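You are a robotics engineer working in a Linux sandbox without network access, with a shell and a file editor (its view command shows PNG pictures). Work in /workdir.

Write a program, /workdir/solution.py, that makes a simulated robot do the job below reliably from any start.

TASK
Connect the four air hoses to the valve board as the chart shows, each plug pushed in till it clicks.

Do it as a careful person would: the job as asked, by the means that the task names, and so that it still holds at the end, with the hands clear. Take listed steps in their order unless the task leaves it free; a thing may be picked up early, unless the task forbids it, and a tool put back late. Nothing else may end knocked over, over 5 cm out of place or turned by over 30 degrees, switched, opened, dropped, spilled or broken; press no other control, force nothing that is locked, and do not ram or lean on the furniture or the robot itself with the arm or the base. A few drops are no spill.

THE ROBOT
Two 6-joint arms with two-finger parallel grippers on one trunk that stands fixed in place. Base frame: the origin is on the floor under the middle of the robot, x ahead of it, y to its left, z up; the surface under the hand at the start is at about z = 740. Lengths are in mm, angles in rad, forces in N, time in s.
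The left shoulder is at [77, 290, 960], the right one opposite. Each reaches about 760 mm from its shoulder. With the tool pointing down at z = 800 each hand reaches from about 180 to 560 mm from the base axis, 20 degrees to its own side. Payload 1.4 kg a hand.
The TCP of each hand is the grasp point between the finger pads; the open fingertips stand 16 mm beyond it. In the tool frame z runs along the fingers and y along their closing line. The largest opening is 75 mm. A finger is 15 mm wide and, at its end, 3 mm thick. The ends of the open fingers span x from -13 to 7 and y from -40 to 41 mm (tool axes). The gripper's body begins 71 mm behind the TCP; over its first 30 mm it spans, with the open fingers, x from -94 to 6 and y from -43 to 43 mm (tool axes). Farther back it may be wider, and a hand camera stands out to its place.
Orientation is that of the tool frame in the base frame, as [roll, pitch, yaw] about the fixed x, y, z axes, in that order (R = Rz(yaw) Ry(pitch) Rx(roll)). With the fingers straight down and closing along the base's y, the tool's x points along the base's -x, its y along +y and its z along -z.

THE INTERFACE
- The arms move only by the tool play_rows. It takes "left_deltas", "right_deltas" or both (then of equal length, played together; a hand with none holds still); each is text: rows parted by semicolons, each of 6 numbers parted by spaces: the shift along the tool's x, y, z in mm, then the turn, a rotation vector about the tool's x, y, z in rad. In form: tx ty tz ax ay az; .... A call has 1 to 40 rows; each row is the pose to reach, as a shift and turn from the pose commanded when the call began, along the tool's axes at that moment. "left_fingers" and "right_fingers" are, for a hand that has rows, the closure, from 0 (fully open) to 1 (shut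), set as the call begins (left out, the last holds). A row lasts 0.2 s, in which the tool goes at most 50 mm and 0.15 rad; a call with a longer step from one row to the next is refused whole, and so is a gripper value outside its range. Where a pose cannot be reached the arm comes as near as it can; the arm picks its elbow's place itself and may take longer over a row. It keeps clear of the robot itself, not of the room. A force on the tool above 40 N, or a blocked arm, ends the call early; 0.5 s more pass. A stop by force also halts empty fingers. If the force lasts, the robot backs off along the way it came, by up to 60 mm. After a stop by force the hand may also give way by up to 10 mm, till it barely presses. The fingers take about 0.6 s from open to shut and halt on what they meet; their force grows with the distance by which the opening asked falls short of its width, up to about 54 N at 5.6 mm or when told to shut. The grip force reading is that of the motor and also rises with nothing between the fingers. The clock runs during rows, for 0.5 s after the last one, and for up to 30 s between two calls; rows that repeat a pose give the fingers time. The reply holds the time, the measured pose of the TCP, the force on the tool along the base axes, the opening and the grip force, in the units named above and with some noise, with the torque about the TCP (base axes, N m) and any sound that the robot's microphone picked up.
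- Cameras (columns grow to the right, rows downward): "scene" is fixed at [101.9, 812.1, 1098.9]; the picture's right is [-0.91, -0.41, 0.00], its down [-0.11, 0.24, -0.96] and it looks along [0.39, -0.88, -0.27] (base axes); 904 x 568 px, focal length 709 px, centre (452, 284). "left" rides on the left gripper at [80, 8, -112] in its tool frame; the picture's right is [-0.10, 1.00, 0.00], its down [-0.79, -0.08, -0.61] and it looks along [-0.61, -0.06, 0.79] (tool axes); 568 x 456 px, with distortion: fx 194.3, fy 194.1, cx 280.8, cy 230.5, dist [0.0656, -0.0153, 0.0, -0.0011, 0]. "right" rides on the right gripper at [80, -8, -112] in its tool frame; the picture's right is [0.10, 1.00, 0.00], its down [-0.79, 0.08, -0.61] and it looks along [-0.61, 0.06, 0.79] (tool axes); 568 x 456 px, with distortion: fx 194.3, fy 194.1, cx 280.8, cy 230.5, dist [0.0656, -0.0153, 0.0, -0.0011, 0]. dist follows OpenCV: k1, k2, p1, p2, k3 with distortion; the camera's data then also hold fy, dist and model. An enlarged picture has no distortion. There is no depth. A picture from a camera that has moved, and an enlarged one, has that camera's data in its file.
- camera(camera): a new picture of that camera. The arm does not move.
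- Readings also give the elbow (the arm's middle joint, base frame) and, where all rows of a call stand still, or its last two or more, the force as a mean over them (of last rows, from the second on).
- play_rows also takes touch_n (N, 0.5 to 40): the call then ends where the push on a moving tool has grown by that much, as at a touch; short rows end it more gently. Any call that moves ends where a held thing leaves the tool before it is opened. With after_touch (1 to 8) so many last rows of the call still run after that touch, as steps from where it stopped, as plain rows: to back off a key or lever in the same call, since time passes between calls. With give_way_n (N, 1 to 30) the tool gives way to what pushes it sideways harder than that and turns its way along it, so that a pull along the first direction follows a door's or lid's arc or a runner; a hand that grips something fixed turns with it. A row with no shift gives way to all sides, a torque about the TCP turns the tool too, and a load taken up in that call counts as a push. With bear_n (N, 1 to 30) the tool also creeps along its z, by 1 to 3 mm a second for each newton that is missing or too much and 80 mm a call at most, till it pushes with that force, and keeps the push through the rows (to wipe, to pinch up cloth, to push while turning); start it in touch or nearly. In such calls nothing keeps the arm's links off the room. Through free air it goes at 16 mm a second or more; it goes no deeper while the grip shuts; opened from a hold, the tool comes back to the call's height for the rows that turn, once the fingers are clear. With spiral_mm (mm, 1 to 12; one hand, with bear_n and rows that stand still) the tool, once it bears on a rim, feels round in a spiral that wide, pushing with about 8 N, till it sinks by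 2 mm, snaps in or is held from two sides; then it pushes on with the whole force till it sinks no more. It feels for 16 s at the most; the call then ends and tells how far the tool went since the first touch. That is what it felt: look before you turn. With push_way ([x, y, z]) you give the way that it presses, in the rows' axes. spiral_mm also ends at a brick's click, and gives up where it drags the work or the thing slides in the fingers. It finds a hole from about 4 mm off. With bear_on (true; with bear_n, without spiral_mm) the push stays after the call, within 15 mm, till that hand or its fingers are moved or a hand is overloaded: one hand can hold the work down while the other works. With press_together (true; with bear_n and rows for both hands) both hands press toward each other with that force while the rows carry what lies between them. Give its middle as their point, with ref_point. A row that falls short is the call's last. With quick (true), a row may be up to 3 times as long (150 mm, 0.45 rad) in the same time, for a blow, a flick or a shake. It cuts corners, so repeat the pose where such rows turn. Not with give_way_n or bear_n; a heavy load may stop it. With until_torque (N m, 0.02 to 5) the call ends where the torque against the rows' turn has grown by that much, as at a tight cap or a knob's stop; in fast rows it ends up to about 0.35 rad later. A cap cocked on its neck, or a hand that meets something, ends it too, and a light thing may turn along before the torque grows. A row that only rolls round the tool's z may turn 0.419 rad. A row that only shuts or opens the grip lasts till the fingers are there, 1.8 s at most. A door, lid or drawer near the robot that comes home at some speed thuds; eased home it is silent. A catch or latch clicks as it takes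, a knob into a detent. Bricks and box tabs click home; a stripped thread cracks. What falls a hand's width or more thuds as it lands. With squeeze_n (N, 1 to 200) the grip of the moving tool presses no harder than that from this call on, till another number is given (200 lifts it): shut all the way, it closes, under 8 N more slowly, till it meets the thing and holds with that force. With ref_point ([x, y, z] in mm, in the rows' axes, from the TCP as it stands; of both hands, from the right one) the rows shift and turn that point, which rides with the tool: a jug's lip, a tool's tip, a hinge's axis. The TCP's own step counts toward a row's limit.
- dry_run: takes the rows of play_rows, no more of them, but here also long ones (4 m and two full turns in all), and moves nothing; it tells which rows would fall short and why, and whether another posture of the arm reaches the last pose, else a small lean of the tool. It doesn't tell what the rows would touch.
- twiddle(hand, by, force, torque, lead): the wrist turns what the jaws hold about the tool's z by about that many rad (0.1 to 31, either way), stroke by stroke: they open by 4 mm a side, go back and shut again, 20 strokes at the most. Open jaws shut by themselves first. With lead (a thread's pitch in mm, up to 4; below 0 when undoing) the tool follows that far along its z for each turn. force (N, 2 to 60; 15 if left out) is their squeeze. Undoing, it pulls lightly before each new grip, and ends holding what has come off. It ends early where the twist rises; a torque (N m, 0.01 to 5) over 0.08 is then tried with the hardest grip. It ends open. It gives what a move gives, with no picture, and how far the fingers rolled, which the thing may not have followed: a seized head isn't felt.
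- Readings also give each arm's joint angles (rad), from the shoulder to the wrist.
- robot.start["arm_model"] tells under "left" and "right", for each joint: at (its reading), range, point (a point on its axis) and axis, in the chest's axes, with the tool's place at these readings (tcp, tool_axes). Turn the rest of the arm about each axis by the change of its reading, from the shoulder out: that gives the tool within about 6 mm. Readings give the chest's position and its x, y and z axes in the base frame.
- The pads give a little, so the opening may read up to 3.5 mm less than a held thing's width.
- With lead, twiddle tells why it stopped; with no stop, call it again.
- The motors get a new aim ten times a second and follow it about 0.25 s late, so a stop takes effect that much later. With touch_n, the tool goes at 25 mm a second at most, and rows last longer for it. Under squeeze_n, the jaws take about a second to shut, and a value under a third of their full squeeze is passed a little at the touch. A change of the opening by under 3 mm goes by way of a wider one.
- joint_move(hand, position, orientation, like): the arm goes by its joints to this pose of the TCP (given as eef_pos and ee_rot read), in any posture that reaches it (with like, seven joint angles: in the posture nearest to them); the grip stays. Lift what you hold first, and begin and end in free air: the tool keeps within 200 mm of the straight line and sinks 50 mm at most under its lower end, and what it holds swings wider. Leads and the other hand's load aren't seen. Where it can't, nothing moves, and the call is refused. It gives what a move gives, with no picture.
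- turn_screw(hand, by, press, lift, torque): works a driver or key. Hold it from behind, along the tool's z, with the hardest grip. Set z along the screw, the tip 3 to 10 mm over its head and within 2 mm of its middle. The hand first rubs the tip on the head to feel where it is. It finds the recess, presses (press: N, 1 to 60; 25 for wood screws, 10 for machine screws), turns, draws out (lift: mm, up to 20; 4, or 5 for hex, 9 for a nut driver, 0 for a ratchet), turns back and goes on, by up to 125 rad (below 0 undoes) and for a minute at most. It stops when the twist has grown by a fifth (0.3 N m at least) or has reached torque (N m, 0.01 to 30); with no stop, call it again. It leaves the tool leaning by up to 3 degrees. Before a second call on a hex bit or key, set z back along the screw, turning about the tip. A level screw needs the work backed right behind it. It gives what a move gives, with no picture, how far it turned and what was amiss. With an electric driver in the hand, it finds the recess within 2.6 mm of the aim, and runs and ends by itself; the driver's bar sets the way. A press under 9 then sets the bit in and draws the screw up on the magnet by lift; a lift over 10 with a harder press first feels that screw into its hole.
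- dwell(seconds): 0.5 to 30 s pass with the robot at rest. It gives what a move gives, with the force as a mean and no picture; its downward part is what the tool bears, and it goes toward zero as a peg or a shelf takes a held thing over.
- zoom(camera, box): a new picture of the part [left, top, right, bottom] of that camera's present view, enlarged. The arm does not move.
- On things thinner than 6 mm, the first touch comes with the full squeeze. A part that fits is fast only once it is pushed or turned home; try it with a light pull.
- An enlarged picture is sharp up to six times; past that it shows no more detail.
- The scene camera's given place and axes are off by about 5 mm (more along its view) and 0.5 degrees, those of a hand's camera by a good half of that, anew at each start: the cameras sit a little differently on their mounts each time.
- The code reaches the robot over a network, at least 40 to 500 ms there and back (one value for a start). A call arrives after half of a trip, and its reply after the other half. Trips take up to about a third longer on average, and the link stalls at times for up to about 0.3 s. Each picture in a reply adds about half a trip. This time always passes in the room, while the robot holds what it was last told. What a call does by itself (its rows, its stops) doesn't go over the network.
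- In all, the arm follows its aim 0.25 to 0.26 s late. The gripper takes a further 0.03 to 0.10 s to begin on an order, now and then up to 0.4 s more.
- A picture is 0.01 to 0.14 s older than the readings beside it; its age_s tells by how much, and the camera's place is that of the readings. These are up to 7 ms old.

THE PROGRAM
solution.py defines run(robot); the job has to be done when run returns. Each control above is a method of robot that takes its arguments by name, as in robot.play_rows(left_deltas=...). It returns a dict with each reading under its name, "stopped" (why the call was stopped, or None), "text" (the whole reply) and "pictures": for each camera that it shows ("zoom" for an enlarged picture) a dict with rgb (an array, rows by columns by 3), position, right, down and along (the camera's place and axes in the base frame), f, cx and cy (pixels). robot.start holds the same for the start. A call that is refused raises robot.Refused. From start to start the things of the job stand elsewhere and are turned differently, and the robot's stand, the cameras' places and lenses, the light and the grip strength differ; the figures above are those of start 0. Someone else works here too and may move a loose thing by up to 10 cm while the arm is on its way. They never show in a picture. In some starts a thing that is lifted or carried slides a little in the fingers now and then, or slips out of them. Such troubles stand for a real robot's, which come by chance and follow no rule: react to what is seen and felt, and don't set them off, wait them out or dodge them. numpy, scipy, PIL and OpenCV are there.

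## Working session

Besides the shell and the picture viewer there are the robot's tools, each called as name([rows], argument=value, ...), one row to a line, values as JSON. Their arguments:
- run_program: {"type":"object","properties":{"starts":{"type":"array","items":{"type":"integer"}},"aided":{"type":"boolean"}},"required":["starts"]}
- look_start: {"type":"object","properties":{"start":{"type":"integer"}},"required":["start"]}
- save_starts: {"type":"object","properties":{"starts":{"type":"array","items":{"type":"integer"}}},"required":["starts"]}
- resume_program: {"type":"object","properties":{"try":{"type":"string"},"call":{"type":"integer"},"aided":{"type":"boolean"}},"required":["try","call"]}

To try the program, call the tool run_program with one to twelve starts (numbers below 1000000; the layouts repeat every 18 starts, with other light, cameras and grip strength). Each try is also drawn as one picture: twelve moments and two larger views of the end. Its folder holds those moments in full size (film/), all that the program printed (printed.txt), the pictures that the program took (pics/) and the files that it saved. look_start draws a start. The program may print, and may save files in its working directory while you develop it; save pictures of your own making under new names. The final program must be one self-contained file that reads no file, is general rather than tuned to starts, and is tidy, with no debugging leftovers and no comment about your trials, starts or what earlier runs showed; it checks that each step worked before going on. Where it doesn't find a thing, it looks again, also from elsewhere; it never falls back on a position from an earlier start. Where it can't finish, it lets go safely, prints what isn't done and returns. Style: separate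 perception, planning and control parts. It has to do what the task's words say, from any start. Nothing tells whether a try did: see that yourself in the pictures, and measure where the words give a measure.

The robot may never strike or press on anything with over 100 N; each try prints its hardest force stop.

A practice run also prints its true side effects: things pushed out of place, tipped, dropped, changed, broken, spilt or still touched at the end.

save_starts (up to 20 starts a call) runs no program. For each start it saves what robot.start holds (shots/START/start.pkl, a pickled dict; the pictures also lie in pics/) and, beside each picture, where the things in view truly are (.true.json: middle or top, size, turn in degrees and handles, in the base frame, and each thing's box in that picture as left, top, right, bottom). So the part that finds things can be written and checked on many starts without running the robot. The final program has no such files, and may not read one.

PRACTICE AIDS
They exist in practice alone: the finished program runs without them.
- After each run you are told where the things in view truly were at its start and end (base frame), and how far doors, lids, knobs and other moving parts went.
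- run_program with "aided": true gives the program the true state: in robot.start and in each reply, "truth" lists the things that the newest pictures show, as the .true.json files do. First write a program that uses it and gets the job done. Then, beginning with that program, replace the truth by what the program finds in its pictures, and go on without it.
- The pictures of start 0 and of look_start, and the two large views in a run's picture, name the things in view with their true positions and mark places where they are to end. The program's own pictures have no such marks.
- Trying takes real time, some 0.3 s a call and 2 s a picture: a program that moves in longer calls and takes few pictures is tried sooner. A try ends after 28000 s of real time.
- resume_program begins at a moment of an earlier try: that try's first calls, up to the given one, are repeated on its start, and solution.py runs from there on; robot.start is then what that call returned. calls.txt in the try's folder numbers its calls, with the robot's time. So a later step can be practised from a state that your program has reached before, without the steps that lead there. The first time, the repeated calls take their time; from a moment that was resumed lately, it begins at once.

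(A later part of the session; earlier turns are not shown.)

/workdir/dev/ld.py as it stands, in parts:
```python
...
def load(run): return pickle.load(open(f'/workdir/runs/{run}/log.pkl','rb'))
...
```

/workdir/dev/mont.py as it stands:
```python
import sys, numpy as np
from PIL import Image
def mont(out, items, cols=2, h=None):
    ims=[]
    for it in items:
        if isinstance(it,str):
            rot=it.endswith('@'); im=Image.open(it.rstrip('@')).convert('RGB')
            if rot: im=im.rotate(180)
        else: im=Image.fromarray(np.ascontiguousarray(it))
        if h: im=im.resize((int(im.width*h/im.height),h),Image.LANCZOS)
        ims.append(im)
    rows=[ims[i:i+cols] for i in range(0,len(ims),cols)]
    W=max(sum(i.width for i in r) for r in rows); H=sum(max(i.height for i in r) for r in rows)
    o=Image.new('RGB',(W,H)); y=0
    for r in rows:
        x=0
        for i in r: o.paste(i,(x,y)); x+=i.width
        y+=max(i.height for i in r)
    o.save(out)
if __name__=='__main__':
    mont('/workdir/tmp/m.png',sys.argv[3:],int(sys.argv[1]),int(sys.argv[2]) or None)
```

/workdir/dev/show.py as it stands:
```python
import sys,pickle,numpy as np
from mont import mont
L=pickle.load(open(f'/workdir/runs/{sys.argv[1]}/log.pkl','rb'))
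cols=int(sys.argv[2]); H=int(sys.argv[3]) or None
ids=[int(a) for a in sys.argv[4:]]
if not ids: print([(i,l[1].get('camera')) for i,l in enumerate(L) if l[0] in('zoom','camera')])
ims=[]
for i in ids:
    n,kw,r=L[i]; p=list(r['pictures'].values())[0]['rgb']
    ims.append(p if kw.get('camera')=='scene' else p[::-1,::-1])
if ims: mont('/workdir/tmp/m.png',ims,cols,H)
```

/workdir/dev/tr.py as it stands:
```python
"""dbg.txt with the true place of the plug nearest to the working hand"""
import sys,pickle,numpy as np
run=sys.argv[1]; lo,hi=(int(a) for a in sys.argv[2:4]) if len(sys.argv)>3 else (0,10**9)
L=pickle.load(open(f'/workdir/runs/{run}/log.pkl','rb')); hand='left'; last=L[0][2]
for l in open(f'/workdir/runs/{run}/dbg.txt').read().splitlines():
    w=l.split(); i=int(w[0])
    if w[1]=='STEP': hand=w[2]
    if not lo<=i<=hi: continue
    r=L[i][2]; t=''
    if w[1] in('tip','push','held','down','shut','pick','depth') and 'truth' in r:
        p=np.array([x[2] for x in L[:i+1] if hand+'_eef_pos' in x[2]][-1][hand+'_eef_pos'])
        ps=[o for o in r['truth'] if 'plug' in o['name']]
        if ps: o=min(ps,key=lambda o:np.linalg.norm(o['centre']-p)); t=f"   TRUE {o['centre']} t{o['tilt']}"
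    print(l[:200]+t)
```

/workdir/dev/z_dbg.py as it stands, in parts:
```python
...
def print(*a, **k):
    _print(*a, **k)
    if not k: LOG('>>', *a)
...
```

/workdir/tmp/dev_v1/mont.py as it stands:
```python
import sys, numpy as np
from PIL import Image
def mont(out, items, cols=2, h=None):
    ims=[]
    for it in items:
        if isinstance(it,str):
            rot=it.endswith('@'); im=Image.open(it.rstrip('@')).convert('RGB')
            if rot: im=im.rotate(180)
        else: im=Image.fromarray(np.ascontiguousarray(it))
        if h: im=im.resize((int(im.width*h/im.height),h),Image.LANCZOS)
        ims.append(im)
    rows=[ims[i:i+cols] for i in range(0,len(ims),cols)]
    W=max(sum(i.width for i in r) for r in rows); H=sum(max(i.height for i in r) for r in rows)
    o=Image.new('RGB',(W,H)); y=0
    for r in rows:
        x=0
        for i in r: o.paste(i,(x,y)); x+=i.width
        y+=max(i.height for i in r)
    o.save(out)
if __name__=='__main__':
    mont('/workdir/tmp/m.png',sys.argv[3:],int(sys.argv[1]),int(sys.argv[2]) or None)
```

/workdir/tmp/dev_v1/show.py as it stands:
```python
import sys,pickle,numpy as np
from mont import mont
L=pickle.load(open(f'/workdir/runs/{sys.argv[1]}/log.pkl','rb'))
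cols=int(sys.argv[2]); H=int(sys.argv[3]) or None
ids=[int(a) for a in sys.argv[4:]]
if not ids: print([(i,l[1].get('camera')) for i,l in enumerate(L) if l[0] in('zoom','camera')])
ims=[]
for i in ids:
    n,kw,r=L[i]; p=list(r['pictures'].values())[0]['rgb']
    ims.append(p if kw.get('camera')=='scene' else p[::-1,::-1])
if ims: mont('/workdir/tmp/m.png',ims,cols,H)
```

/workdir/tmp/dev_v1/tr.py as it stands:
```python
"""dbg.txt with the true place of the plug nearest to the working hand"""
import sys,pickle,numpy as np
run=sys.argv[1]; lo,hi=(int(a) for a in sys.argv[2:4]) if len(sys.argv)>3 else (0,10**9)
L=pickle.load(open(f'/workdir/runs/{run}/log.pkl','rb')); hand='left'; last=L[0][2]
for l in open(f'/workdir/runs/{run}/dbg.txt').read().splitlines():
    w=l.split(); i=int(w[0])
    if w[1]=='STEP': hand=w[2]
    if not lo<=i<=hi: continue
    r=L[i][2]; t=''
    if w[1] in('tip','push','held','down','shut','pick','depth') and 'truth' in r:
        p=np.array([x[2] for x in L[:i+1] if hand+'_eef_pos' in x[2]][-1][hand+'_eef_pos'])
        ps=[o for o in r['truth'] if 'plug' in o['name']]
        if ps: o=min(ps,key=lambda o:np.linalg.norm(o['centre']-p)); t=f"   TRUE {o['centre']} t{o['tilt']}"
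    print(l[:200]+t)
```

run_program(starts=[5,0,8,12,16,14], aided=true)

```text
start 5: the program ran to its end; ended at 1052 s after 515 calls; force stops 0; side effects: none; picture: runs/021_start5/film.png
truly, at the start (base frame, mm): blue air hose middle [389.0, 16.0, 744.0]; blue hose plug middle [392.0, 196.0, 747.0], turned -75.0 degrees; blue hose plug middle [387.0, -165.0, 747.0], turned 74.0 degrees; red air hose middle [295.0, -52.0, 743.0]; red hose plug middle [295.0, 128.0, 747.0], turned 92.0 degrees; red hose plug middle [295.0, -233.0, 747.0], turned 73.0 degrees; yellow air hose middle [388.0, 91.0, 743.0]; yellow hose plug middle [430.0, 267.0, 747.0], turned 85.0 degrees; yellow hose plug middle [349.0, -86.0, 747.0], turned 72.0 degrees; green air hose middle [428.0, -54.0, 743.0]; green hose plug middle [443.0, 125.0, 747.0], turned 72.0 degrees; green hose plug middle [430.0, -234.0, 747.0], turned 98.0 degrees; blue handle middle [311.0, -345.0, 757.0], turned 84.0 degrees; yellow handle middle [347.0, -345.0, 757.0], turned 84.0 degrees; black handle middle [383.0, -345.0, 757.0], turned 84.0 degrees; handle board middle [383.0, -345.0, 745.0], turned -90.0 degrees
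truly, at the end (base frame, mm): blue air hose middle [379.0, 123.0, 763.0]; blue hose plug middle [466.0, 144.0, 786.0], turned -88.0 degrees; blue hose plug middle [467.0, 75.0, 786.0], turned 104.0 degrees; red air hose middle [376.0, 106.0, 773.0]; red hose plug middle [467.0, 196.0, 786.0], turned 116.0 degrees; red hose plug middle [466.0, 25.0, 786.0], turned 91.0 degrees; yellow air hose middle [386.0, -125.0, 776.0]; yellow hose plug middle [466.0, -196.0, 786.0], turned -91.0 degrees; yellow hose plug middle [466.0, -25.0, 786.0], turned -90.0 degrees; green air hose middle [370.0, -113.0, 764.0]; green hose plug middle [466.0, -75.0, 786.0], turned -126.0 degrees; green hose plug middle [466.0, -144.0, 786.0], turned -89.0 degrees; blue handle middle [311.0, -345.0, 757.0], turned 84.0 degrees; yellow handle middle [347.0, -345.0, 757.0], turned 84.0 degrees; black handle middle [383.0, -345.0, 757.0], turned 84.0 degrees; handle board middle [383.0, -345.0, 745.0], turned -90.0 degrees
truly, parts that move: air supply valve turns from 0 (shut) to 90 (open) degrees: 90 at the start, 90 to 90 on the way, 90 at the end
Chart: C1 red, C2 blue, 1A blue, 1B red, 2A yellow, 2B green, L1 green, L2 yellow
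The green hose has clicked into L1.
The green hose has clicked into 2B.
A yellow plug has been laid within better reach.
A red plug has been laid within better reach.
A blue plug has been laid within better reach.
The blue hose has clicked into 1A.
The blue hose has clicked into C2.
The yellow hose has clicked into 2A.
The yellow hose has clicked into L2.
The red hose has clicked into 1B.
The red hose has clicked into C1.
All four hoses are connected.

start 0: the program ran to its end; ended at 2120 s after 978 calls; force stops 0; side effects: none; picture: runs/021_start0/film.png
truly, at the start (base frame, mm): blue air hose middle [399.0, -84.0, 743.0]; blue hose plug middle [392.0, 97.0, 747.0], turned 84.0 degrees; blue hose plug middle [406.0, -264.0, 747.0], turned 81.0 degrees; red air hose middle [318.0, -56.0, 743.0]; red hose plug middle [302.0, 124.0, 747.0], turned 97.0 degrees; red hose plug middle [335.0, -235.0, 747.0], turned 78.0 degrees; yellow air hose middle [353.0, 144.0, 743.0]; yellow hose plug middle [356.0, 325.0, 747.0], turned 79.0 degrees; yellow hose plug middle [350.0, -36.0, 747.0], turned 78.0 degrees; green air hose middle [425.0, 19.0, 743.0]; green hose plug middle [439.0, 199.0, 747.0], turned 71.0 degrees; green hose plug middle [410.0, -161.0, 747.0], turned 83.0 degrees; blue handle middle [311.0, -345.0, 757.0], turned 84.0 degrees; yellow handle middle [347.0, -345.0, 757.0], turned 84.0 degrees; black handle middle [383.0, -345.0, 757.0], turned 84.0 degrees; handle board middle [383.0, -345.0, 745.0], turned -90.0 degrees
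truly, at the end (base frame, mm): blue air hose middle [372.0, 106.0, 762.0]; blue hose plug middle [467.0, 144.0, 786.0], turned -64.0 degrees; blue hose plug middle [466.0, 75.0, 786.0], turned 141.0 degrees; red air hose middle [311.0, 149.0, 743.0]; red hose plug middle [307.0, 329.0, 747.0], turned 96.0 degrees; red hose plug middle [309.0, -32.0, 747.0], turned 69.0 degrees; yellow air hose middle [376.0, 114.0, 757.0]; yellow hose plug middle [400.0, 288.0, 747.0], turned -107.0 degrees; yellow hose plug middle [435.0, -40.0, 749.0], turned -35.0 degrees; green air hose middle [405.0, -62.0, 784.0]; green hose plug middle [466.0, -75.0, 786.0], turned 86.0 degrees; green hose plug middle [466.0, -144.0, 786.0], turned -110.0 degrees; blue handle middle [311.0, -345.0, 757.0], turned 84.0 degrees; yellow handle middle [347.0, -345.0, 757.0], turned 84.0 degrees; black handle middle [383.0, -345.0, 757.0], turned 84.0 degrees; handle board middle [383.0, -345.0, 745.0], turned -90.0 degrees
truly, parts that move: air supply valve turns from 0 (shut) to 90 (open) degrees: 90 at the start, 90 to 90 on the way, 90 at the end
Chart: C1 red, C2 blue, 1A blue, 1B red, 2A yellow, 2B green, L1 green, L2 yellow
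A blue plug has been laid within better reach.
A red plug has been laid within better reach.
Setback: the green plug doesn't click into 2B.
The green hose has clicked into L1.
The green hose has clicked into 2B.
A blue plug has been laid within better reach.
The blue hose has clicked into C2.
The blue hose has clicked into 1A.
Setback: the yellow plug has slid too far into the fingers.
A yellow plug has been laid within better reach.
A yellow plug has been laid within better reach.
A yellow plug has been laid within better reach.
A yellow plug has been laid within better reach.
A yellow plug has been laid within better reach.
A yellow plug has been laid within better reach.
A yellow plug has been laid within better reach.
A yellow plug has been laid within better reach.
Setback: the yellow plug isn't where it was.
A yellow plug has been laid within better reach.
A yellow plug has been laid within better reach.
A yellow plug has been laid within better reach.
A yellow plug has been laid within better reach.
A yellow plug has been laid within better reach.
A yellow plug has been laid within better reach.
A yellow plug has been laid within better reach.
A yellow plug has been laid within better reach.
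A yellow plug has been laid within better reach.
A yellow plug has been laid within better reach.
A yellow plug has been laid within better reach.
A yellow plug has been laid within better reach.
A yellow plug has been laid within better reach.
A yellow plug has been laid within better reach.
A yellow plug has been laid within better reach.
A yellow plug has been laid within better reach.
A yellow plug has been laid within better reach.
A yellow plug has been laid within better reach.
Not done: no plug has clicked into C1, 1B, 2A, L2

start 8: the program ran to its end; ended at 910 s after 429 calls; force stops 0; side effects: none; picture: runs/021_start8/film.png
truly, at the start (base frame, mm): blue air hose middle [382.0, -47.0, 743.0]; blue hose plug middle [366.0, 132.0, 747.0], turned 87.0 degrees; blue hose plug middle [400.0, -227.0, 747.0], turned 85.0 degrees; red air hose middle [296.0, -52.0, 743.0]; red hose plug middle [287.0, 128.0, 747.0], turned 95.0 degrees; red hose plug middle [306.0, -233.0, 747.0], turned 76.0 degrees; yellow air hose middle [316.0, 17.0, 743.0]; yellow hose plug middle [294.0, 197.0, 747.0], turned 87.0 degrees; yellow hose plug middle [337.0, -162.0, 747.0], turned 86.0 degrees; green air hose middle [390.0, 36.0, 743.0]; green hose plug middle [375.0, 216.0, 747.0], turned 81.0 degrees; green hose plug middle [405.0, -144.0, 747.0], turned 93.0 degrees; blue handle middle [311.0, -345.0, 757.0], turned 84.0 degrees; yellow handle middle [347.0, -345.0, 757.0], turned 84.0 degrees; black handle middle [383.0, -345.0, 757.0], turned 84.0 degrees; handle board middle [383.0, -345.0, 745.0], turned -90.0 degrees
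truly, at the end (base frame, mm): blue air hose middle [370.0, 105.0, 766.0]; blue hose plug middle [466.0, 144.0, 786.0], turned 89.0 degrees; blue hose plug middle [466.0, 75.0, 786.0], turned 117.0 degrees; red air hose middle [377.0, 107.0, 772.0]; red hose plug middle [466.0, 196.0, 786.0], turned -92.0 degrees; red hose plug middle [466.0, 25.0, 786.0], turned 50.0 degrees; yellow air hose middle [382.0, -123.0, 774.0]; yellow hose plug middle [466.0, -196.0, 786.0], turned -94.0 degrees; yellow hose plug middle [466.0, -25.0, 786.0], turned 73.0 degrees; green air hose middle [370.0, -114.0, 764.0]; green hose plug middle [466.0, -75.0, 786.0], turned -94.0 degrees; green hose plug middle [466.0, -144.0, 786.0], turned -89.0 degrees; blue handle middle [311.0, -345.0, 757.0], turned 84.0 degrees; yellow handle middle [347.0, -345.0, 757.0], turned 84.0 degrees; black handle middle [383.0, -345.0, 757.0], turned 84.0 degrees; handle board middle [383.0, -345.0, 745.0], turned -90.0 degrees
truly, parts that move: air supply valve turns from 0 (shut) to 90 (open) degrees: 90 at the start, 90 to 90 on the way, 90 at the end
Chart: C1 red, C2 blue, 1A blue, 1B red, 2A yellow, 2B green, L1 green, L2 yellow
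A yellow plug has been laid within better reach.
A red plug has been laid within better reach.
The green hose has clicked into L1.
The green hose has clicked into 2B.
A blue plug has been laid within better reach.
The blue hose has clicked into 1A.
The blue hose has clicked into C2.
The yellow hose has clicked into 2A.
The yellow hose has clicked into L2.
The red hose has clicked into 1B.
The red hose has clicked into C1.
All four hoses are connected.

start 12: the program ran to its end; ended at 1053 s after 447 calls; force stops 1, the hardest at 40 N; side effects: none; picture: runs/021_start12/film.png
truly, at the start (base frame, mm): blue air hose middle [404.0, -3.0, 743.0]; blue hose plug middle [407.0, 177.0, 747.0], turned 80.0 degrees; blue hose plug middle [401.0, -184.0, 747.0], turned 78.0 degrees; red air hose middle [292.0, 86.0, 743.0]; red hose plug middle [281.0, 266.0, 747.0], turned 95.0 degrees; red hose plug middle [303.0, -94.0, 747.0], turned 77.0 degrees; yellow air hose middle [365.0, 79.0, 743.0]; yellow hose plug middle [386.0, 259.0, 747.0], turned 74.0 degrees; yellow hose plug middle [344.0, -100.0, 747.0], turned 72.0 degrees; green air hose middle [436.0, 89.0, 743.0]; green hose plug middle [445.0, 270.0, 747.0], turned 73.0 degrees; green hose plug middle [426.0, -91.0, 747.0], turned 85.0 degrees; blue handle middle [311.0, -295.0, 757.0], turned 84.0 degrees; yellow handle middle [347.0, -295.0, 757.0], turned 84.0 degrees; black handle middle [383.0, -295.0, 757.0], turned 84.0 degrees; handle board middle [383.0, -295.0, 745.0], turned -90.0 degrees
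truly, at the end (base frame, mm): blue air hose middle [370.0, 155.0, 766.0]; blue hose plug middle [466.0, 194.0, 786.0], turned -38.0 degrees; blue hose plug middle [467.0, 125.0, 786.0], turned 94.0 degrees; red air hose middle [377.0, 156.0, 771.0]; red hose plug middle [467.0, 246.0, 786.0], turned 106.0 degrees; red hose plug middle [466.0, 74.0, 786.0], turned 145.0 degrees; yellow air hose middle [384.0, -72.0, 766.0]; yellow hose plug middle [466.0, -146.0, 786.0], turned 91.0 degrees; yellow hose plug middle [466.0, 25.0, 786.0], turned -91.0 degrees; green air hose middle [370.0, -54.0, 765.0]; green hose plug middle [466.0, -25.0, 786.0], turned 123.0 degrees; green hose plug middle [466.0, -94.0, 786.0], turned 102.0 degrees; blue handle middle [311.0, -295.0, 757.0], turned 84.0 degrees; yellow handle middle [347.0, -295.0, 757.0], turned 84.0 degrees; black handle middle [383.0, -295.0, 757.0], turned 84.0 degrees; handle board middle [383.0, -295.0, 745.0], turned -90.0 degrees
truly, parts that move: air supply valve turns from 0 (shut) to 90 (open) degrees: 90 at the start, 90 to 90 on the way, 90 at the end
Chart: C1 red, C2 blue, 1A blue, 1B red, 2A yellow, 2B green, L1 green, L2 yellow
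The green hose has clicked into L1.
The green hose has clicked into 2B.
A blue plug has been laid within better reach.
A yellow plug has been laid within better reach.
A red plug has been laid within better reach.
The blue hose has clicked into 1A.
The blue hose has clicked into C2.
The yellow hose has clicked into 2A.
Setback: the way to the plug is barred.
Setback: the yellow plug isn't where it was.
The yellow hose has clicked into L2.
The red hose has clicked into 1B.
The red hose has clicked into C1.
All four hoses are connected.

start 16: the program ran to its end; ended at 1435 s after 652 calls; force stops 0; side effects: ah green hose a on the floor; ah green hose b on the floor; picture: runs/021_start16/film.png
truly, at the start (base frame, mm): blue air hose middle [406.0, -115.0, 744.0]; blue hose plug middle [408.0, 66.0, 747.0], turned -81.0 degrees; blue hose plug middle [406.0, -295.0, 747.0], turned 91.0 degrees; red air hose middle [289.0, -53.0, 743.0]; red hose plug middle [256.0, 123.0, 747.0], turned 107.0 degrees; red hose plug middle [293.0, -233.0, 747.0], turned 64.0 degrees; yellow air hose middle [318.0, 44.0, 743.0]; yellow hose plug middle [286.0, 220.0, 747.0], turned 99.0 degrees; yellow hose plug middle [345.0, -134.0, 747.0], turned 89.0 degrees; green air hose middle [416.0, 30.0, 743.0]; green hose plug middle [419.0, 210.0, 747.0], turned 68.0 degrees; green hose plug middle [414.0, -151.0, 747.0], turned 26.0 degrees; blue handle middle [311.0, -395.0, 757.0], turned 84.0 degrees; yellow handle middle [347.0, -395.0, 757.0], turned 84.0 degrees; black handle middle [383.0, -395.0, 757.0], turned 84.0 degrees; handle board middle [383.0, -395.0, 745.0], turned -90.0 degrees
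truly, at the end (base frame, mm): blue air hose middle [370.0, 56.0, 765.0]; blue hose plug middle [467.0, 94.0, 786.0], turned -84.0 degrees; blue hose plug middle [466.0, 25.0, 786.0], turned 97.0 degrees; red air hose middle [377.0, 57.0, 771.0]; red hose plug middle [466.0, 146.0, 786.0], turned 62.0 degrees; red hose plug middle [466.0, -25.0, 786.0], turned 87.0 degrees; yellow air hose middle [385.0, -174.0, 767.0]; yellow hose plug middle [466.0, -246.0, 786.0], turned 90.0 degrees; yellow hose plug middle [466.0, -75.0, 786.0], turned 77.0 degrees; green air hose middle [235.0, 344.0, 6.0]; green hose plug middle [321.0, 321.0, 8.0], turned 117.0 degrees; green hose plug middle [336.0, 384.0, 7.0], turned 77.0 degrees; blue handle middle [311.0, -395.0, 757.0], turned 84.0 degrees; yellow handle middle [347.0, -395.0, 757.0], turned 84.0 degrees; black handle middle [383.0, -395.0, 757.0], turned 84.0 degrees; handle board middle [383.0, -395.0, 745.0], turned -90.0 degrees
truly, parts that move: air supply valve turns from 0 (shut) to 90 (open) degrees: 90 at the start, 90 to 90 on the way, 90 at the end
Chart: C1 red, C2 blue, 1A blue, 1B red, 2A yellow, 2B green, L1 green, L2 yellow
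A blue plug has been laid within better reach.
A yellow plug has been laid within better reach.
A red plug has been laid within better reach.
Setback: the blue plug has slid too far into the fingers.
The blue hose has clicked into 1A.
The blue hose has clicked into C2.
The yellow hose has clicked into 2A.
The yellow hose has clicked into L2.
Setback: the red plug doesn't click into 1B.
The red hose has clicked into 1B.
The red hose has clicked into C1.
Not done: no plug has clicked into 2B, L1

start 14: the program ran to its end; ended at 981 s after 520 calls; force stops 0; side effects: none; picture: runs/021_start14/film.png
truly, at the start (base frame, mm): blue air hose middle [391.0, -79.0, 743.0]; blue hose plug middle [368.0, 101.0, 747.0], turned 107.0 degrees; blue hose plug middle [418.0, -257.0, 747.0], turned 91.0 degrees; red air hose middle [363.0, -81.0, 744.0]; red hose plug middle [442.0, 74.0, 747.0], turned -124.0 degrees; red hose plug middle [360.0, -256.0, 747.0], turned 105.0 degrees; yellow air hose middle [304.0, 62.0, 743.0]; yellow hose plug middle [280.0, 240.0, 747.0], turned 89.0 degrees; yellow hose plug middle [324.0, -118.0, 747.0], turned 80.0 degrees; green air hose middle [388.0, 42.0, 743.0]; green hose plug middle [359.0, 221.0, 747.0], turned 86.0 degrees; green hose plug middle [416.0, -136.0, 747.0], turned 90.0 degrees; blue handle middle [311.0, -345.0, 757.0], turned 84.0 degrees; yellow handle middle [347.0, -345.0, 757.0], turned 84.0 degrees; black handle middle [383.0, -345.0, 757.0], turned 84.0 degrees; handle board middle [383.0, -345.0, 745.0], turned -90.0 degrees
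truly, at the end (base frame, mm): blue air hose middle [373.0, 104.0, 766.0]; blue hose plug middle [467.0, 144.0, 786.0], turned -79.0 degrees; blue hose plug middle [467.0, 75.0, 786.0], turned -90.0 degrees; red air hose middle [376.0, 114.0, 779.0]; red hose plug middle [467.0, 196.0, 786.0], turned -45.0 degrees; red hose plug middle [466.0, 25.0, 786.0], turned 55.0 degrees; yellow air hose middle [376.0, -113.0, 773.0]; yellow hose plug middle [466.0, -25.0, 786.0], turned 117.0 degrees; yellow hose plug middle [466.0, -196.0, 786.0], turned -89.0 degrees; green air hose middle [389.0, -67.0, 769.0]; green hose plug middle [466.0, -75.0, 786.0], turned -137.0 degrees; green hose plug middle [466.0, -144.0, 786.0], turned -91.0 degrees; blue handle middle [311.0, -345.0, 757.0], turned 84.0 degrees; yellow handle middle [347.0, -345.0, 757.0], turned 84.0 degrees; black handle middle [383.0, -345.0, 757.0], turned 84.0 degrees; handle board middle [383.0, -345.0, 745.0], turned -90.0 degrees
truly, parts that move: air supply valve turns from 0 (shut) to 90 (open) degrees: 90 at the start, 90 to 90 on the way, 90 at the end
Chart: C1 red, C2 blue, 1A blue, 1B red, 2A yellow, 2B green, L1 green, L2 yellow
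A red plug has been laid within better reach.
The green hose has clicked into L1.
The green hose has clicked into 2B.
A blue plug has been laid within better reach.
A yellow plug has been laid within better reach.
A red plug has been laid within better reach.
The blue hose has clicked into C2.
The blue hose has clicked into 1A.
The red hose has clicked into 1B.
The red hose has clicked into C1.
The yellow hose has clicked into 2A.
Setback: the way to the plug is barred.
Setback: the way to the plug is barred.
Setback: the way to the plug is barred.
Setback: the way to the plug is barred.
The yellow hose has clicked into L2.
All four hoses are connected.
```

```bash
cd /workdir/dev; python3 tr.py 021_start16 | grep -v "tip \|mouth\|room\|held" | cut -c1-200 | head -60; tail -3 ../runs/021_start16/dbg.txt | cut -c1-200
```

```text
42 >> Chart: C1 red, C2 blue, 1A blue, 1B red, 2A yellow, 2B green, L1 green, L2 yellow
48 PLUGS r(-184,-171,-91;1.8) r(-218,163,107;1.7) y(-135,-73,-80;2.7) y(-188,260,105;1.5) g(-63,-89,-90;1.2) g(-58,251,85;0.8) b(-70,105,88;1.8) b(-69,-233,-91;1.7) cpu 5 real 57
48 STEP left blue [-70. 105.   7.] port False place (array([-115.,  318.,    7.]), np.float64(90.0)) grip [  0.   0. 180.] cost -3.5
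53   pick [-68.3 105.9   5.6] [0.2 0.7] h 89 q 0.89 grip [  0.   0. 180.] cost 2.5   TRUE [408.0, 66.0, 747.0] t90
55   down [-0.   0.2 -0.2] [-0.1 -0.2  0.1] F [-0.4, -0.6, 4.6] gap 26.7 0.2   TRUE [408.0, 66.0, 747.0] t90
56   shut [-0.8  0.3 -0.3] [-0.1  0.   0.4] F [-3.3, 0.7, 5.5] gap 15.8 59.9   TRUE [407.0, 66.0, 747.0] t90
62 >> A blue plug has been laid within better reach.
81 PLUGS r(-184,-171,-91;3.3) r(-218,163,107;2.6) y(-130,-73,-80;5.7) y(-186,262,104;1.6) g(-104,298,-92;2.2) b(-83,-16,-83;7.8) b(-115,321,95;1.4) cpu 9 real 111
81 STEP left yellow [-186.  262.    7.] port False place (array([-155.,  318.,    7.]), np.float64(90.0)) grip [  0. -10. 180.] cost 2.4
86   pick [-188.5  258.8    4.5] [-1.8  1. ] h 104 q 0.89 grip [  0.   0. 180.] cost 0.0   TRUE [286.0, 220.0, 747.0] t90
88   down [-1.3 -0.1  1. ] [ 0.2  0.3 -0.1] F [-1.6, -0.3, 10.1] gap 26.2 0.1   TRUE [286.0, 220.0, 747.0] t90
89   shut [-0.8 -0.3  1.1] [ 0.3  0.1 -0.2] F [-0.4, -1.2, 11.6] gap 15.8 60.6   TRUE [284.0, 220.0, 748.0] t91
95 >> A yellow plug has been laid within better reach.
114 PLUGS r(-180,-170,-92;3.3) r(-218,164,107;2.9) y(-138,-19,-88;4.5) y(-153,320,93;2.8) g(-106,297,-92;2.1) b(-86,-18,-83;6.9) b(-118,319,94;2.4) cpu 14 real 171
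114 STEP left red [-218.  164.    7.] port False place (array([-190.,  318.,    7.]), np.float64(90.0)) grip [  0.  10. 180.] cost 2.4
119   pick [-216.9  162.     4.6] [-1.7  1.4] h 107 q 0.89 grip [  0.   0. 180.] cost 0.0   TRUE [256.0, 123.0, 747.0] t90
121   down [-2.9  1.6  1. ] [ 0.2  0.1 -0.1] F [-0.8, 1.6, 9.6] gap 25.8 0.0   TRUE [256.0, 123.0, 747.0] t90
122   shut [-3.6  1.1  1. ] [ 0.3  0.3 -0. ] F [-0.4, 1.6, 11.3] gap 15.8 60.3   TRUE [254.0, 122.0, 748.0] t90
128 >> A red plug has been laid within better reach.
147 PLUGS r(-187,-18,-90;4.7) r(-193,320,91;2.3) y(-138,-20,-87;5.7) y(-153,318,93;2.6) g(-106,297,-92;2.2) b(-83,-19,-83;5.9) b(-115,321,94;2.0) cpu 19 real 213
147 STEP left blue [-83. -19.   7.] port 1A place None grip [36.  0.  0.] cost 14.0
152   pick [-85.8 -22.7   5.6] [-0.3 -1. ] h -84 q 0.89 grip [36.  0.  0.] cost 0.0   TRUE [393.0, -80.0, 747.0] t90
155   down [-0.9 -3.2 -0.2] [-0.3 -0.2 -0.4] F [0.7, 0.4, 5.3] gap 26.7 0.1   TRUE [393.0, -80.0, 747.0] t90
156   shut [-0.6 -3.9  0. ] [-0.6 -0.3 -0.7] F [-0.6, 0.8, 3.2] gap 15.8 60.1   TRUE [391.0, -81.0, 747.0] t89
166 >> Setback: the blue plug has slid too far into the fingers.
189 PLUGS r(-187,-18,-90;4.3) r(-193,320,92;1.8) y(-138,-20,-88;6.8) y(-153,319,92;2.1) g(-104,326,-92;0.5) g(-14,-387,-82;0.4) b(-101,76,-16;5.7) b(-121,343,74;1.7) cpu 24 real 288
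189 STEP left blue [-101.   76.    7.] port 1A place None grip [36.  0.  0.] cost 14.0
194   pick [-101.    72.     5.8] [-1.5 -0.4] h -17 q 0.87 grip [36.  0.  0.] cost 0.0   TRUE [385.0, 20.0, 747.0] t90
197   down [-2.   0.4 -0.2] [ 0.1  0.2 -0.1] F [-2.4, 0.7, 7.1] gap 26.5 0.3   TRUE [385.0, 20.0, 747.0] t90
198   shut [-1.5  0.5 -0.3] [ 0.2 -0.1 -0.1] F [-2.2, 1.6, 7.4] gap 15.3 60.2   TRUE [385.0, 19.0, 748.0] t90
201   TEXT heard: thud, thud
252   TEXT heard: snap
255 >> The blue hose has clicked into 1A.
274 PLUGS r(-187,-18,-90;4.7) r(-193,321,91;2.5) y(-138,-20,-88;5.2) y(-153,319,91;2.9) b(-119,342,76;2.6) cpu 28 real 513
274 STEP left blue [-119.  342.    7.] port C2 place None grip [36.  0.  0.] cost 0.0
279   pick [-120.6  344.4    6.7] [-0.3 -0.4] h 76 q 0.93 grip [36.  0.  0.] cost 0.0   TRUE [358.0, 301.0, 747.0] t90
281   down [-1.4 -0.3 -0.9] [ 0.1  0.5 -0.1] F [-0.7, 0.4, 5.7] gap 26.5 0.0   TRUE [358.0, 301.0, 747.0] t90
282   shut [-0.2 -0.6 -1. ] [ 0.2  0.1 -0.1] F [0.7, -0.5, 7.2] gap 15.3 60.6   TRUE [358.0, 301.0, 747.0] t90
324   TEXT heard: snap
327 >> The blue hose has clicked into C2.
346 PLUGS r(-186,-18,-89;4.7) r(-193,321,91;2.5) y(-138,-19,-88;5.3) y(-153,319,91;2.2) cpu 32 real 732
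346 STEP left yellow [-138.  -19.    7.] port 2A place None grip [36.  0.  0.] cost 2.5
351   pick [-138.7  -24.     5.3] [ 0.6 -1. ] h -87 q 0.85 grip [36.  0.  0.] cost 0.0   TRUE [340.0, -81.0, 747.0] t90
355   down [0.3 1.7 0. ] [-0.  -0.   0.1] F [-5.0, 6.5, 7.6] gap 26.2 0.1   TRUE [340.0, -81.0, 747.0] t90
356   shut [1.3 0.8 0.3] [-0.4 -0.   0.1] F [-4.1, 4.3, 5.2] gap 15.5 59.9   TRUE [338.0, -82.0, 747.0] t90
373   TEXT heard: snap
376 >> The yellow hose has clicked into 2A.
395 PLUGS r(-187,-18,-89;4.7) r(-193,320,91;1.7) y(-166,226,84;2.9) cpu 36 real 860
395 STEP right yellow [-166.  226.    7.] port L2 place None grip [36.  8.  0.] cost 0.3
400   pick [-169.5  225.8    6.6] [-1.3 -0.2] h 84 q 0.91 grip [ 36. -16.   0.] cost 1.1   TRUE [310.0, 185.0, 747.0] t90
402   down [0.6 0.9 0.5] [ 0.3 -0.1 -0. ] F [-0.8, -1.8, 2.2] gap 25.8 0.1   TRUE [310.0, 185.0, 747.0] t90
403   shut [2.4 2.4 1.3] [ 0.8 -0.3 -0. ] F [-1.8, -1.8, 2.7] gap 13.4 60.1   TRUE [310.0, 186.0, 748.0] t90
415   TEXT heard: snap
418 >> The yellow hose has clicked into L2.
437 PLUGS r(-184,-18,-89;4.7) r(-193,321,92;2.5) cpu 38 real 960
437 STEP left red [-184.  -18.    7.] port 1B place None grip [36.  0.  0.] cost 0.0
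442   pick [-187.3  -21.9    5.7] [-1.3 -0.8] h -90 q 0.74 grip [36.  0.  0.] cost 0.0   TRUE [291.0, -79.0, 747.0] t90
445   down [ 0.4  0.4 -0. ] [0.1 0.  0.1] F [-1.1, 1.7, 7.0] gap 26.5 0.0   TRUE [291.0, -79.0, 747.0] t90
446   shut [ 1.  -0.6  0.3] [-0.3 -0.1  0.1] F [-0.6, 0.2, 3.2] gap 15.5 59.7   TRUE [290.0, -80.0, 747.0] t90
517 >> Setback: the red plug doesn't click into 1B.
631 PLUGS  cpu 46 real 1378
649 PLUGS  cpu 47 real 1393
651 >> Not done: no plug has clicked into 2B, L1
```

View /workdir/runs/021_start16/film.png

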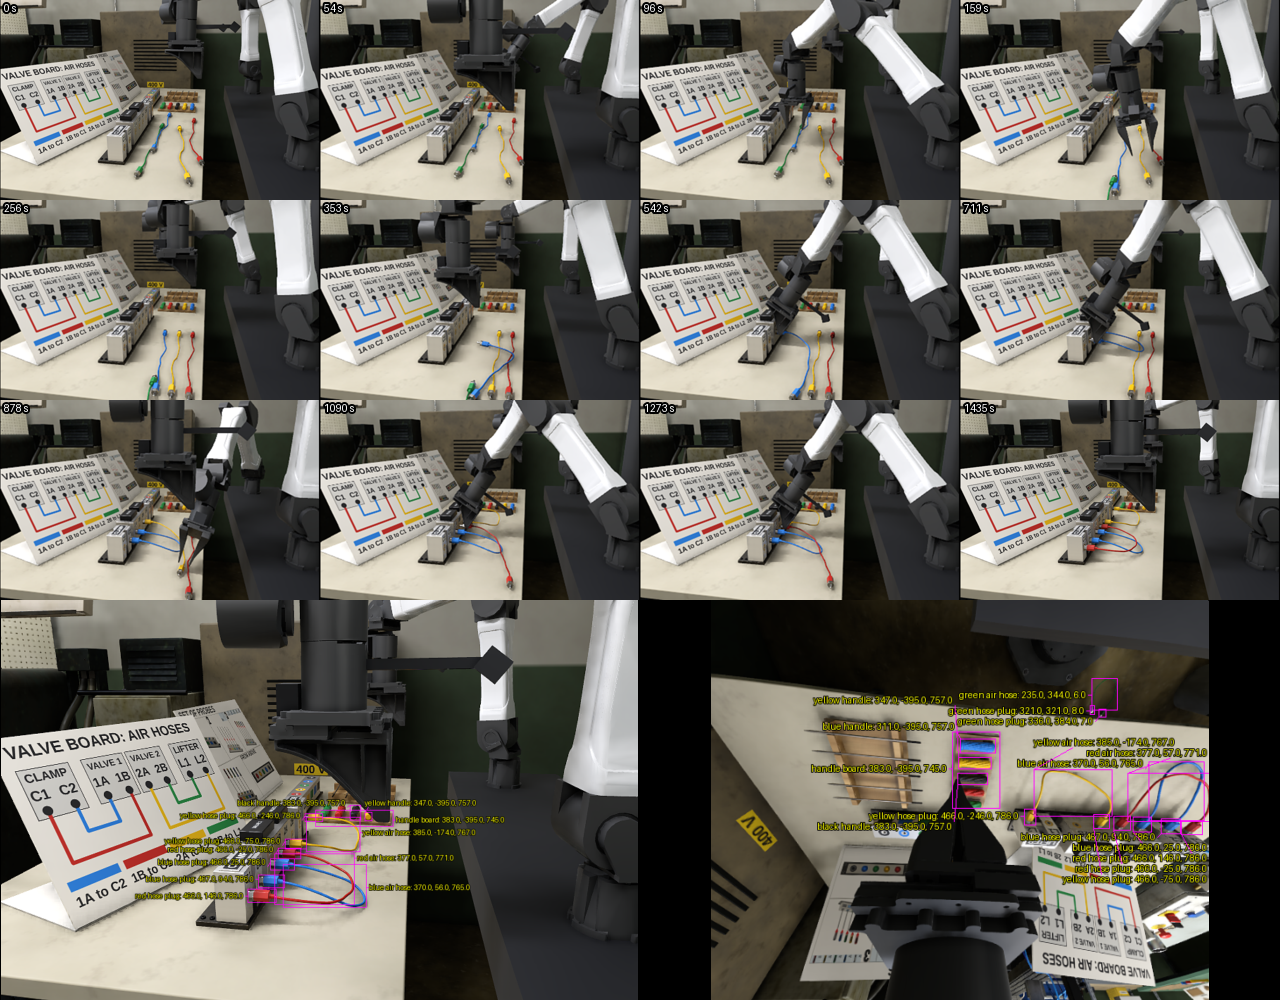

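```bash
cd /workdir/dev; python3 show.py 021_start16 3 0 | cut -c1-400; python3 show.py 021_start16 3 420 45 46 51 53 65 66; python3 - <<'E'
import pickle
L=pickle.load(open('/workdir/runs/021_start16/log.pkl','rb'))
for i in range(52,66):
    r=L[i][2]; print(i,L[i][0],r.get('left_finger_gap'),[(o['name'][0],o['centre']) for o in r.get('truth',[]) if 'plug' in o['name'] and o['name'][0] in 'gb'])
E
```

```text
[(6, 'left'), (8, 'left'), (10, 'left'), (12, 'left'), (14, 'left'), (16, 'left'), (18, 'left'), (20, 'left'), (22, 'left'), (25, 'right'), (27, 'right'), (29, 'right'), (31, 'right'), (33, 'right'), (35, 'right'), (37, 'right'), (39, 'right'), (41, 'right'), (45, 'left'), (46, 'left'), (47, 'right'), (48, 'right'), (51, 'left'), (53, 'left'), (66, 'left'), (67, 'left'), (68, 'right'), (69, 'right
52 play_rows 32.8 [('b', [408.0, 66.0, 747.0]), ('b', [406.0, -295.0, 747.0]), ('g', [419.0, 210.0, 747.0]), ('g', [414.0, -151.0, 747.0])]
53 zoom None [('b', [408.0, 66.0, 747.0]), ('b', [406.0, -295.0, 747.0]), ('g', [419.0, 210.0, 747.0]), ('g', [414.0, -151.0, 747.0])]
54 play_rows 26.7 [('b', [408.0, 66.0, 747.0]), ('b', [406.0, -295.0, 747.0]), ('g', [419.0, 210.0, 747.0]), ('g', [414.0, -151.0, 747.0])]
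55 play_rows 26.7 [('b', [408.0, 66.0, 747.0]), ('b', [406.0, -295.0, 747.0]), ('g', [419.0, 210.0, 747.0]), ('g', [414.0, -151.0, 747.0])]
56 play_rows 15.8 [('b', [407.0, 66.0, 747.0]), ('b', [406.0, -295.0, 747.0]), ('g', [419.0, 211.0, 747.0]), ('g', [414.0, -151.0, 747.0])]
57 play_rows 15.8 [('b', [412.0, 63.0, 800.0]), ('b', [406.0, -292.0, 747.0]), ('g', [419.0, 201.0, 749.0]), ('g', [414.0, -147.0, 748.0])]
58 play_rows 15.8 [('b', [363.0, 280.0, 781.0]), ('b', [392.0, -77.0, 747.0]), ('g', [366.0, 343.0, 654.0]), ('g', [390.0, 68.0, 747.0])]
59 play_rows 15.8 [('b', [362.0, 279.0, 748.0]), ('b', [393.0, -80.0, 747.0]), ('g', [366.0, 357.0, 649.0]), ('g', [390.0, 64.0, 747.0])]
60 play_rows 15.8 [('b', [362.0, 279.0, 748.0]), ('b', [393.0, -80.0, 747.0]), ('g', [368.0, 354.0, 648.0]), ('g', [391.0, 63.0, 747.0])]
61 play_rows 26.7 [('b', [359.0, 279.0, 747.0]), ('b', [393.0, -80.0, 747.0]), ('g', [368.0, 356.0, 488.0]), ('g', [372.0, 222.0, 749.0])]
62 play_rows 26.7 [('b', [359.0, 280.0, 747.0]), ('b', [393.0, -80.0, 747.0]), ('g', [367.0, 339.0, 472.0]), ('g', [370.0, 236.0, 749.0])]
63 play_rows 26.7 [('b', [359.0, 280.0, 747.0]), ('b', [393.0, -80.0, 747.0]), ('g', [369.0, 344.0, 472.0]), ('g', [370.0, 236.0, 749.0])]
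64 play_rows 0.0 [('b', [359.0, 280.0, 747.0]), ('b', [393.0, -80.0, 747.0]), ('g', [369.0, 344.0, 472.0]), ('g', [370.0, 236.0, 749.0])]
65 play_rows 0.0 [('b', [359.0, 280.0, 747.0]), ('b', [393.0, -80.0, 747.0]), ('g', [369.0, 344.0, 472.0]), ('g', [370.0, 236.0, 749.0])]Traceback (most recent call last):
  File "/workdir/dev/show.py", line 9, in <module>
    n,kw,r=L[i]; p=list(r['pictures'].values())[0]['rgb']
                   ~~~~~~~~~~~~~~~~~~~~~~~~~~~~^^^
IndexError: list index out of range
```

View /workdir/tmp/m.png

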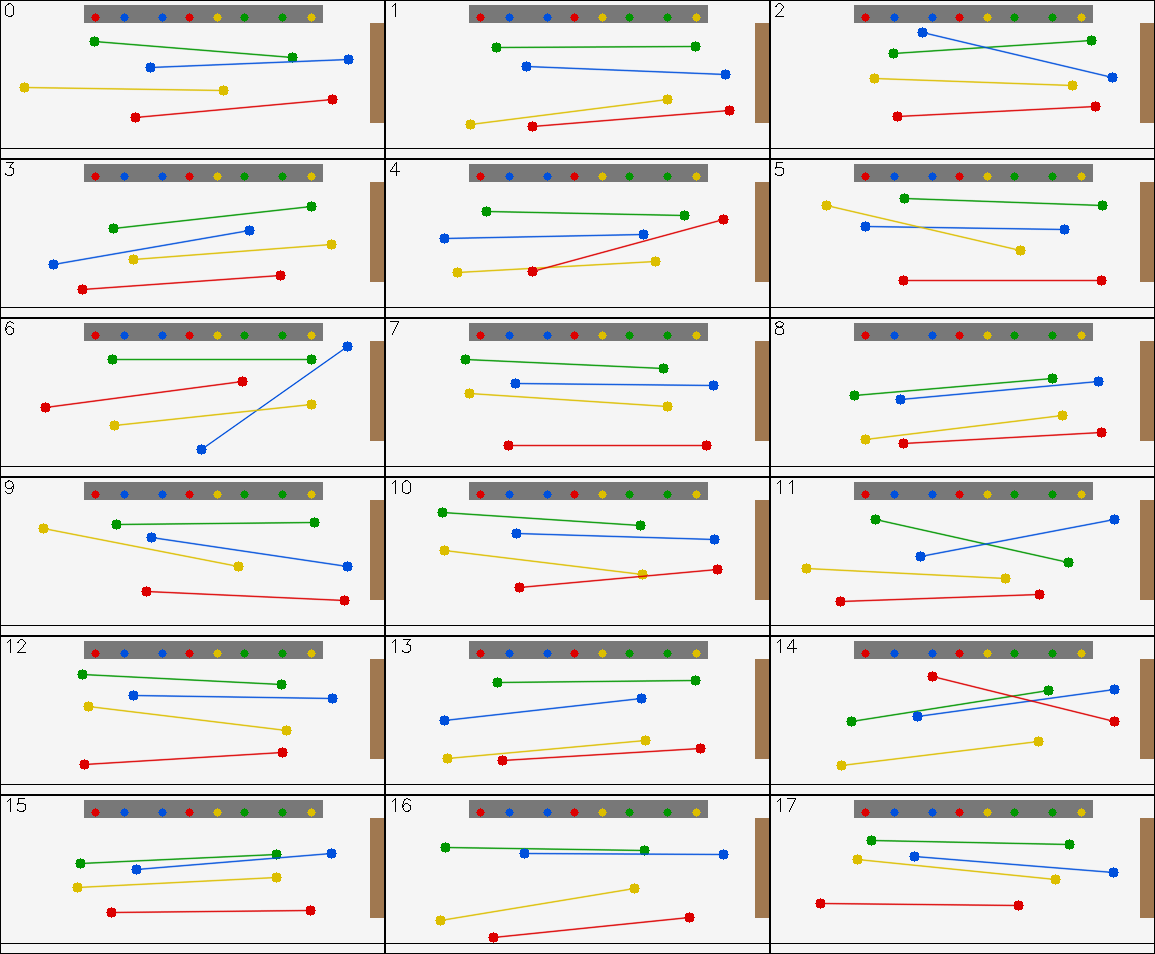

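```bash
cd /workdir/dev; python3 show.py 021_start16 3 340 45 51 53
```

```text
(no output)
```

View /workdir/tmp/m.png

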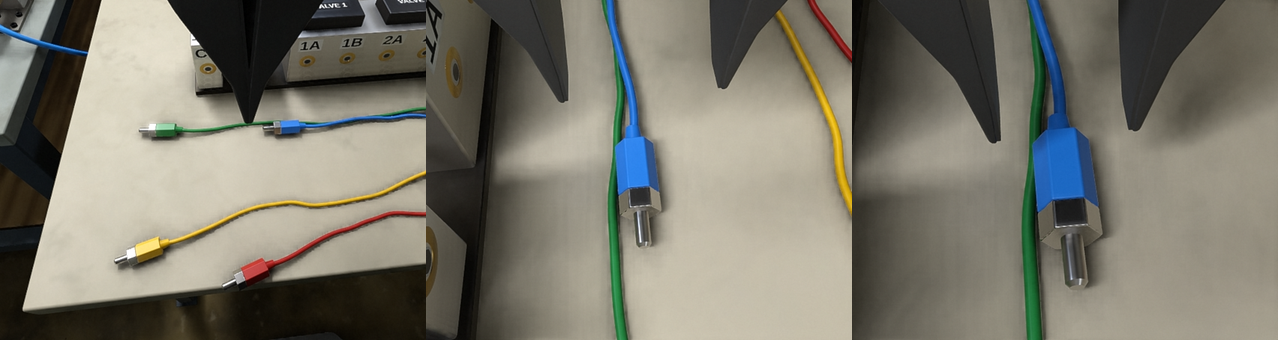

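```bash
cd /workdir/dev; python3 tr.py 021_start16 157 255 | cut -c1-150 | head -75
```

```text
163   held [ 7.6 -0.3 13.5] change [-0.5 -0.3 -5.6] [ -3.8 -10.5   0.1] q 0.80   TRUE [439.0, 24.0, 783.0] t101
163   mouth [0.  1.3 0.5]
165     tip steady [-6.5  2.   3.3] F [-1.4, 1.2, -0.6]   TRUE [447.0, 27.0, 789.0] t91
166     tip touch [1.9 0.3 7.8] F [-10.4, 5.0, 1.4]   TRUE [454.0, 24.0, 794.0] t91
166   room 0.2982738911503944 [1.9 1.3 0.5]
166 >> Setback: the blue plug has slid too far into the fingers.
189 PLUGS r(-187,-18,-90;4.3) r(-193,320,92;1.8) y(-138,-20,-88;6.8) y(-153,319,92;2.1) g(-104,326,-92;0.5) g(-14,-387,-82;0.4) b(-101,76,-16;5.7) b(-
189 STEP left blue [-101.   76.    7.] port 1A place None grip [36.  0.  0.] cost 14.0
194   pick [-101.    72.     5.8] [-1.5 -0.4] h -17 q 0.87 grip [36.  0.  0.] cost 0.0   TRUE [385.0, 20.0, 747.0] t90
197   down [-2.   0.4 -0.2] [ 0.1  0.2 -0.1] F [-2.4, 0.7, 7.1] gap 26.5 0.3   TRUE [385.0, 20.0, 747.0] t90
198   shut [-1.5  0.5 -0.3] [ 0.2 -0.1 -0.1] F [-2.2, 1.6, 7.4] gap 15.3 60.2   TRUE [385.0, 19.0, 748.0] t90
201   TEXT heard: thud, thud
204   held [-1.6 -0.5 12.1] change [ 0.6 -0.5  0.6] [-1.4 -0.3  0.4] q 0.80   TRUE [440.0, 26.0, 788.0] t90
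204   mouth [0.  0.2 0.5]
206     tip steady [-6.5  1.7  4.1] F [-2.2, 1.5, -1.1]   TRUE [446.0, 25.0, 790.0] t89
207     tip touch [ 2.5 -0.2  9. ] F [-9.4, 3.0, 2.9]   TRUE [454.0, 22.0, 795.0] t90
207   room 12.028557077000015 [2.5 0.2 0.5]
208     tip rub [-0.3 -2.4  1.3] F [-4.1, -0.2, 4.4]   TRUE [454.0, 20.0, 788.0] t89
209     tip shove 13.0 [-0.2 -2.6  0.9] F [-8.3, 4.4, 0.3]   TRUE [454.0, 20.0, 787.0] t88
210     tip rub [ 0.2 -2.8  5.1] F [-4.7, -0.1, -5.0]   TRUE [454.0, 20.0, 789.0] t90
211     tip shove 13.0 [-0.1 -2.4  4.6] F [-7.5, 1.8, -0.7]   TRUE [454.0, 20.0, 790.0] t89
212     tip rub [-0.4 -2.9 -2. ] F [-4.9, -0.2, 4.0]   TRUE [454.0, 20.0, 784.0] t89
213     tip shove 13.0 [-0.2 -3.1 -2.1] F [-9.3, 4.3, 1.5]   TRUE [454.0, 20.0, 785.0] t88
217   held [-1.9 -0.6 12.5] change [ 0.5 -0.  -0.2] [-0.  -0.4  0. ] q 0.80   TRUE [442.0, 26.0, 787.0] t90
217   mouth [0.  1.  0.8]
219     tip steady [-4.8 -1.1  7. ] F [2.4, -1.3, -1.2]   TRUE [450.0, 24.0, 793.0] t89
220     tip touch [0.2 0.3 9.5] F [-9.1, 2.4, 1.0]   TRUE [454.0, 24.0, 796.0] t89
220   room 11.96740379382684 [2.7 1.  0.8]
221     tip rub [ 0.1 -2.8  1.6] F [-5.7, 0.9, 5.0]   TRUE [454.0, 21.0, 788.0] t89
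222     tip shove 13.0 [ 0.2 -2.6  2.1] F [-8.4, 4.7, -0.5]   TRUE [454.0, 21.0, 789.0] t88
223     tip rub [ 0.6 -2.2  5.8] F [-3.8, 0.7, -4.4]   TRUE [453.0, 21.0, 790.0] t89
224     tip shove 13.0 [ 0.1 -2.1  5.1] F [-7.5, 3.2, -0.9]   TRUE [453.0, 22.0, 791.0] t89
225     tip rub [-0.1 -1.4  0.6] F [-4.8, -1.4, 3.1]   TRUE [454.0, 22.0, 787.0] t89
226     tip shove 13.0 [ 0.3 -1.7  1. ] F [-7.2, 2.7, 1.0]   TRUE [454.0, 22.0, 787.0] t88
231   held [-2.  -0.6 12.7] change [ 0.2 -0.  -0.1] [-0.3 -0.3 -0. ] q 0.80   TRUE [440.0, 27.0, 788.0] t89
231   mouth [0.  1.6 0.6]
233     tip steady [-6.  -0.4  3.9] F [-0.2, -0.1, -2.2]   TRUE [449.0, 25.0, 790.0] t89
234     tip touch [ 0.5 -0.8  7.9] F [-10.3, 4.1, 2.5]   TRUE [454.0, 23.0, 794.0] t89
234   room 11.543014164181 [3.2 1.6 0.6]
235     tip rub [-0.3 -2.7  1.7] F [-5.4, -0.8, 4.0]   TRUE [454.0, 22.0, 788.0] t88
236     tip shove 13.0 [ 0.2 -2.6  1.8] F [-9.5, 3.2, 1.3]   TRUE [454.0, 22.0, 789.0] t87
237     tip rub [ 0.2 -2.1  4.8] F [-1.9, -0.1, -4.1]   TRUE [453.0, 22.0, 789.0] t88
238     tip shove 13.0 [ 0.1 -1.5  4.8] F [-8.6, 3.7, -0.6]   TRUE [453.0, 23.0, 791.0] t88
239     tip rub [-0.1 -1.1 -2. ] F [-5.8, 0.6, 4.0]   TRUE [454.0, 23.0, 785.0] t88
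240     tip shove 13.0 [ 0.2 -1.  -1.6] F [-8.2, 2.7, -0.9]   TRUE [454.0, 23.0, 785.0] t88
244   held [-1.9 -0.6 12.6] change [-0.1  0.   0.1] [-0.1  0.1 -0.1] q 0.80   TRUE [444.0, 25.0, 789.0] t89
244   mouth [0.  0.1 0.5]
246     tip steady [-4.3 -0.5  7.3] F [0.3, -0.9, 0.1]   TRUE [451.0, 23.0, 793.0] t89
247     tip touch [-0.   1.   9.1] F [-7.8, 2.5, 1.8]   TRUE [454.0, 23.0, 795.0] t89
247   room 11.498628113585175 [3.2 0.1 0.5]
248     tip rub [-0.6 -0.1  2.4] F [-6.2, 0.1, 3.7]   TRUE [454.0, 23.0, 789.0] t89
249     tip shove 13.0 [-0.4  0.4  3.4] F [-8.3, 2.8, 0.5]   TRUE [454.0, 23.0, 789.0] t89
250     tip rub [3.7 2.1 2.5] F [-0.4, -0.2, -8.1]   TRUE [457.0, 25.0, 786.0] t89
251     tip shove 13.0 [6.4 2.4 0.8] F [-4.4, 0.5, -1.3]   TRUE [460.0, 25.0, 786.0] t89
252   TEXT heard: snap
252     tip shove 24.0 [12.2  2.4  0.8] F [-3.1, 2.5, -3.8]   TRUE [466.0, 25.0, 786.0] t89
255 >> The blue hose has clicked into 1A.
```

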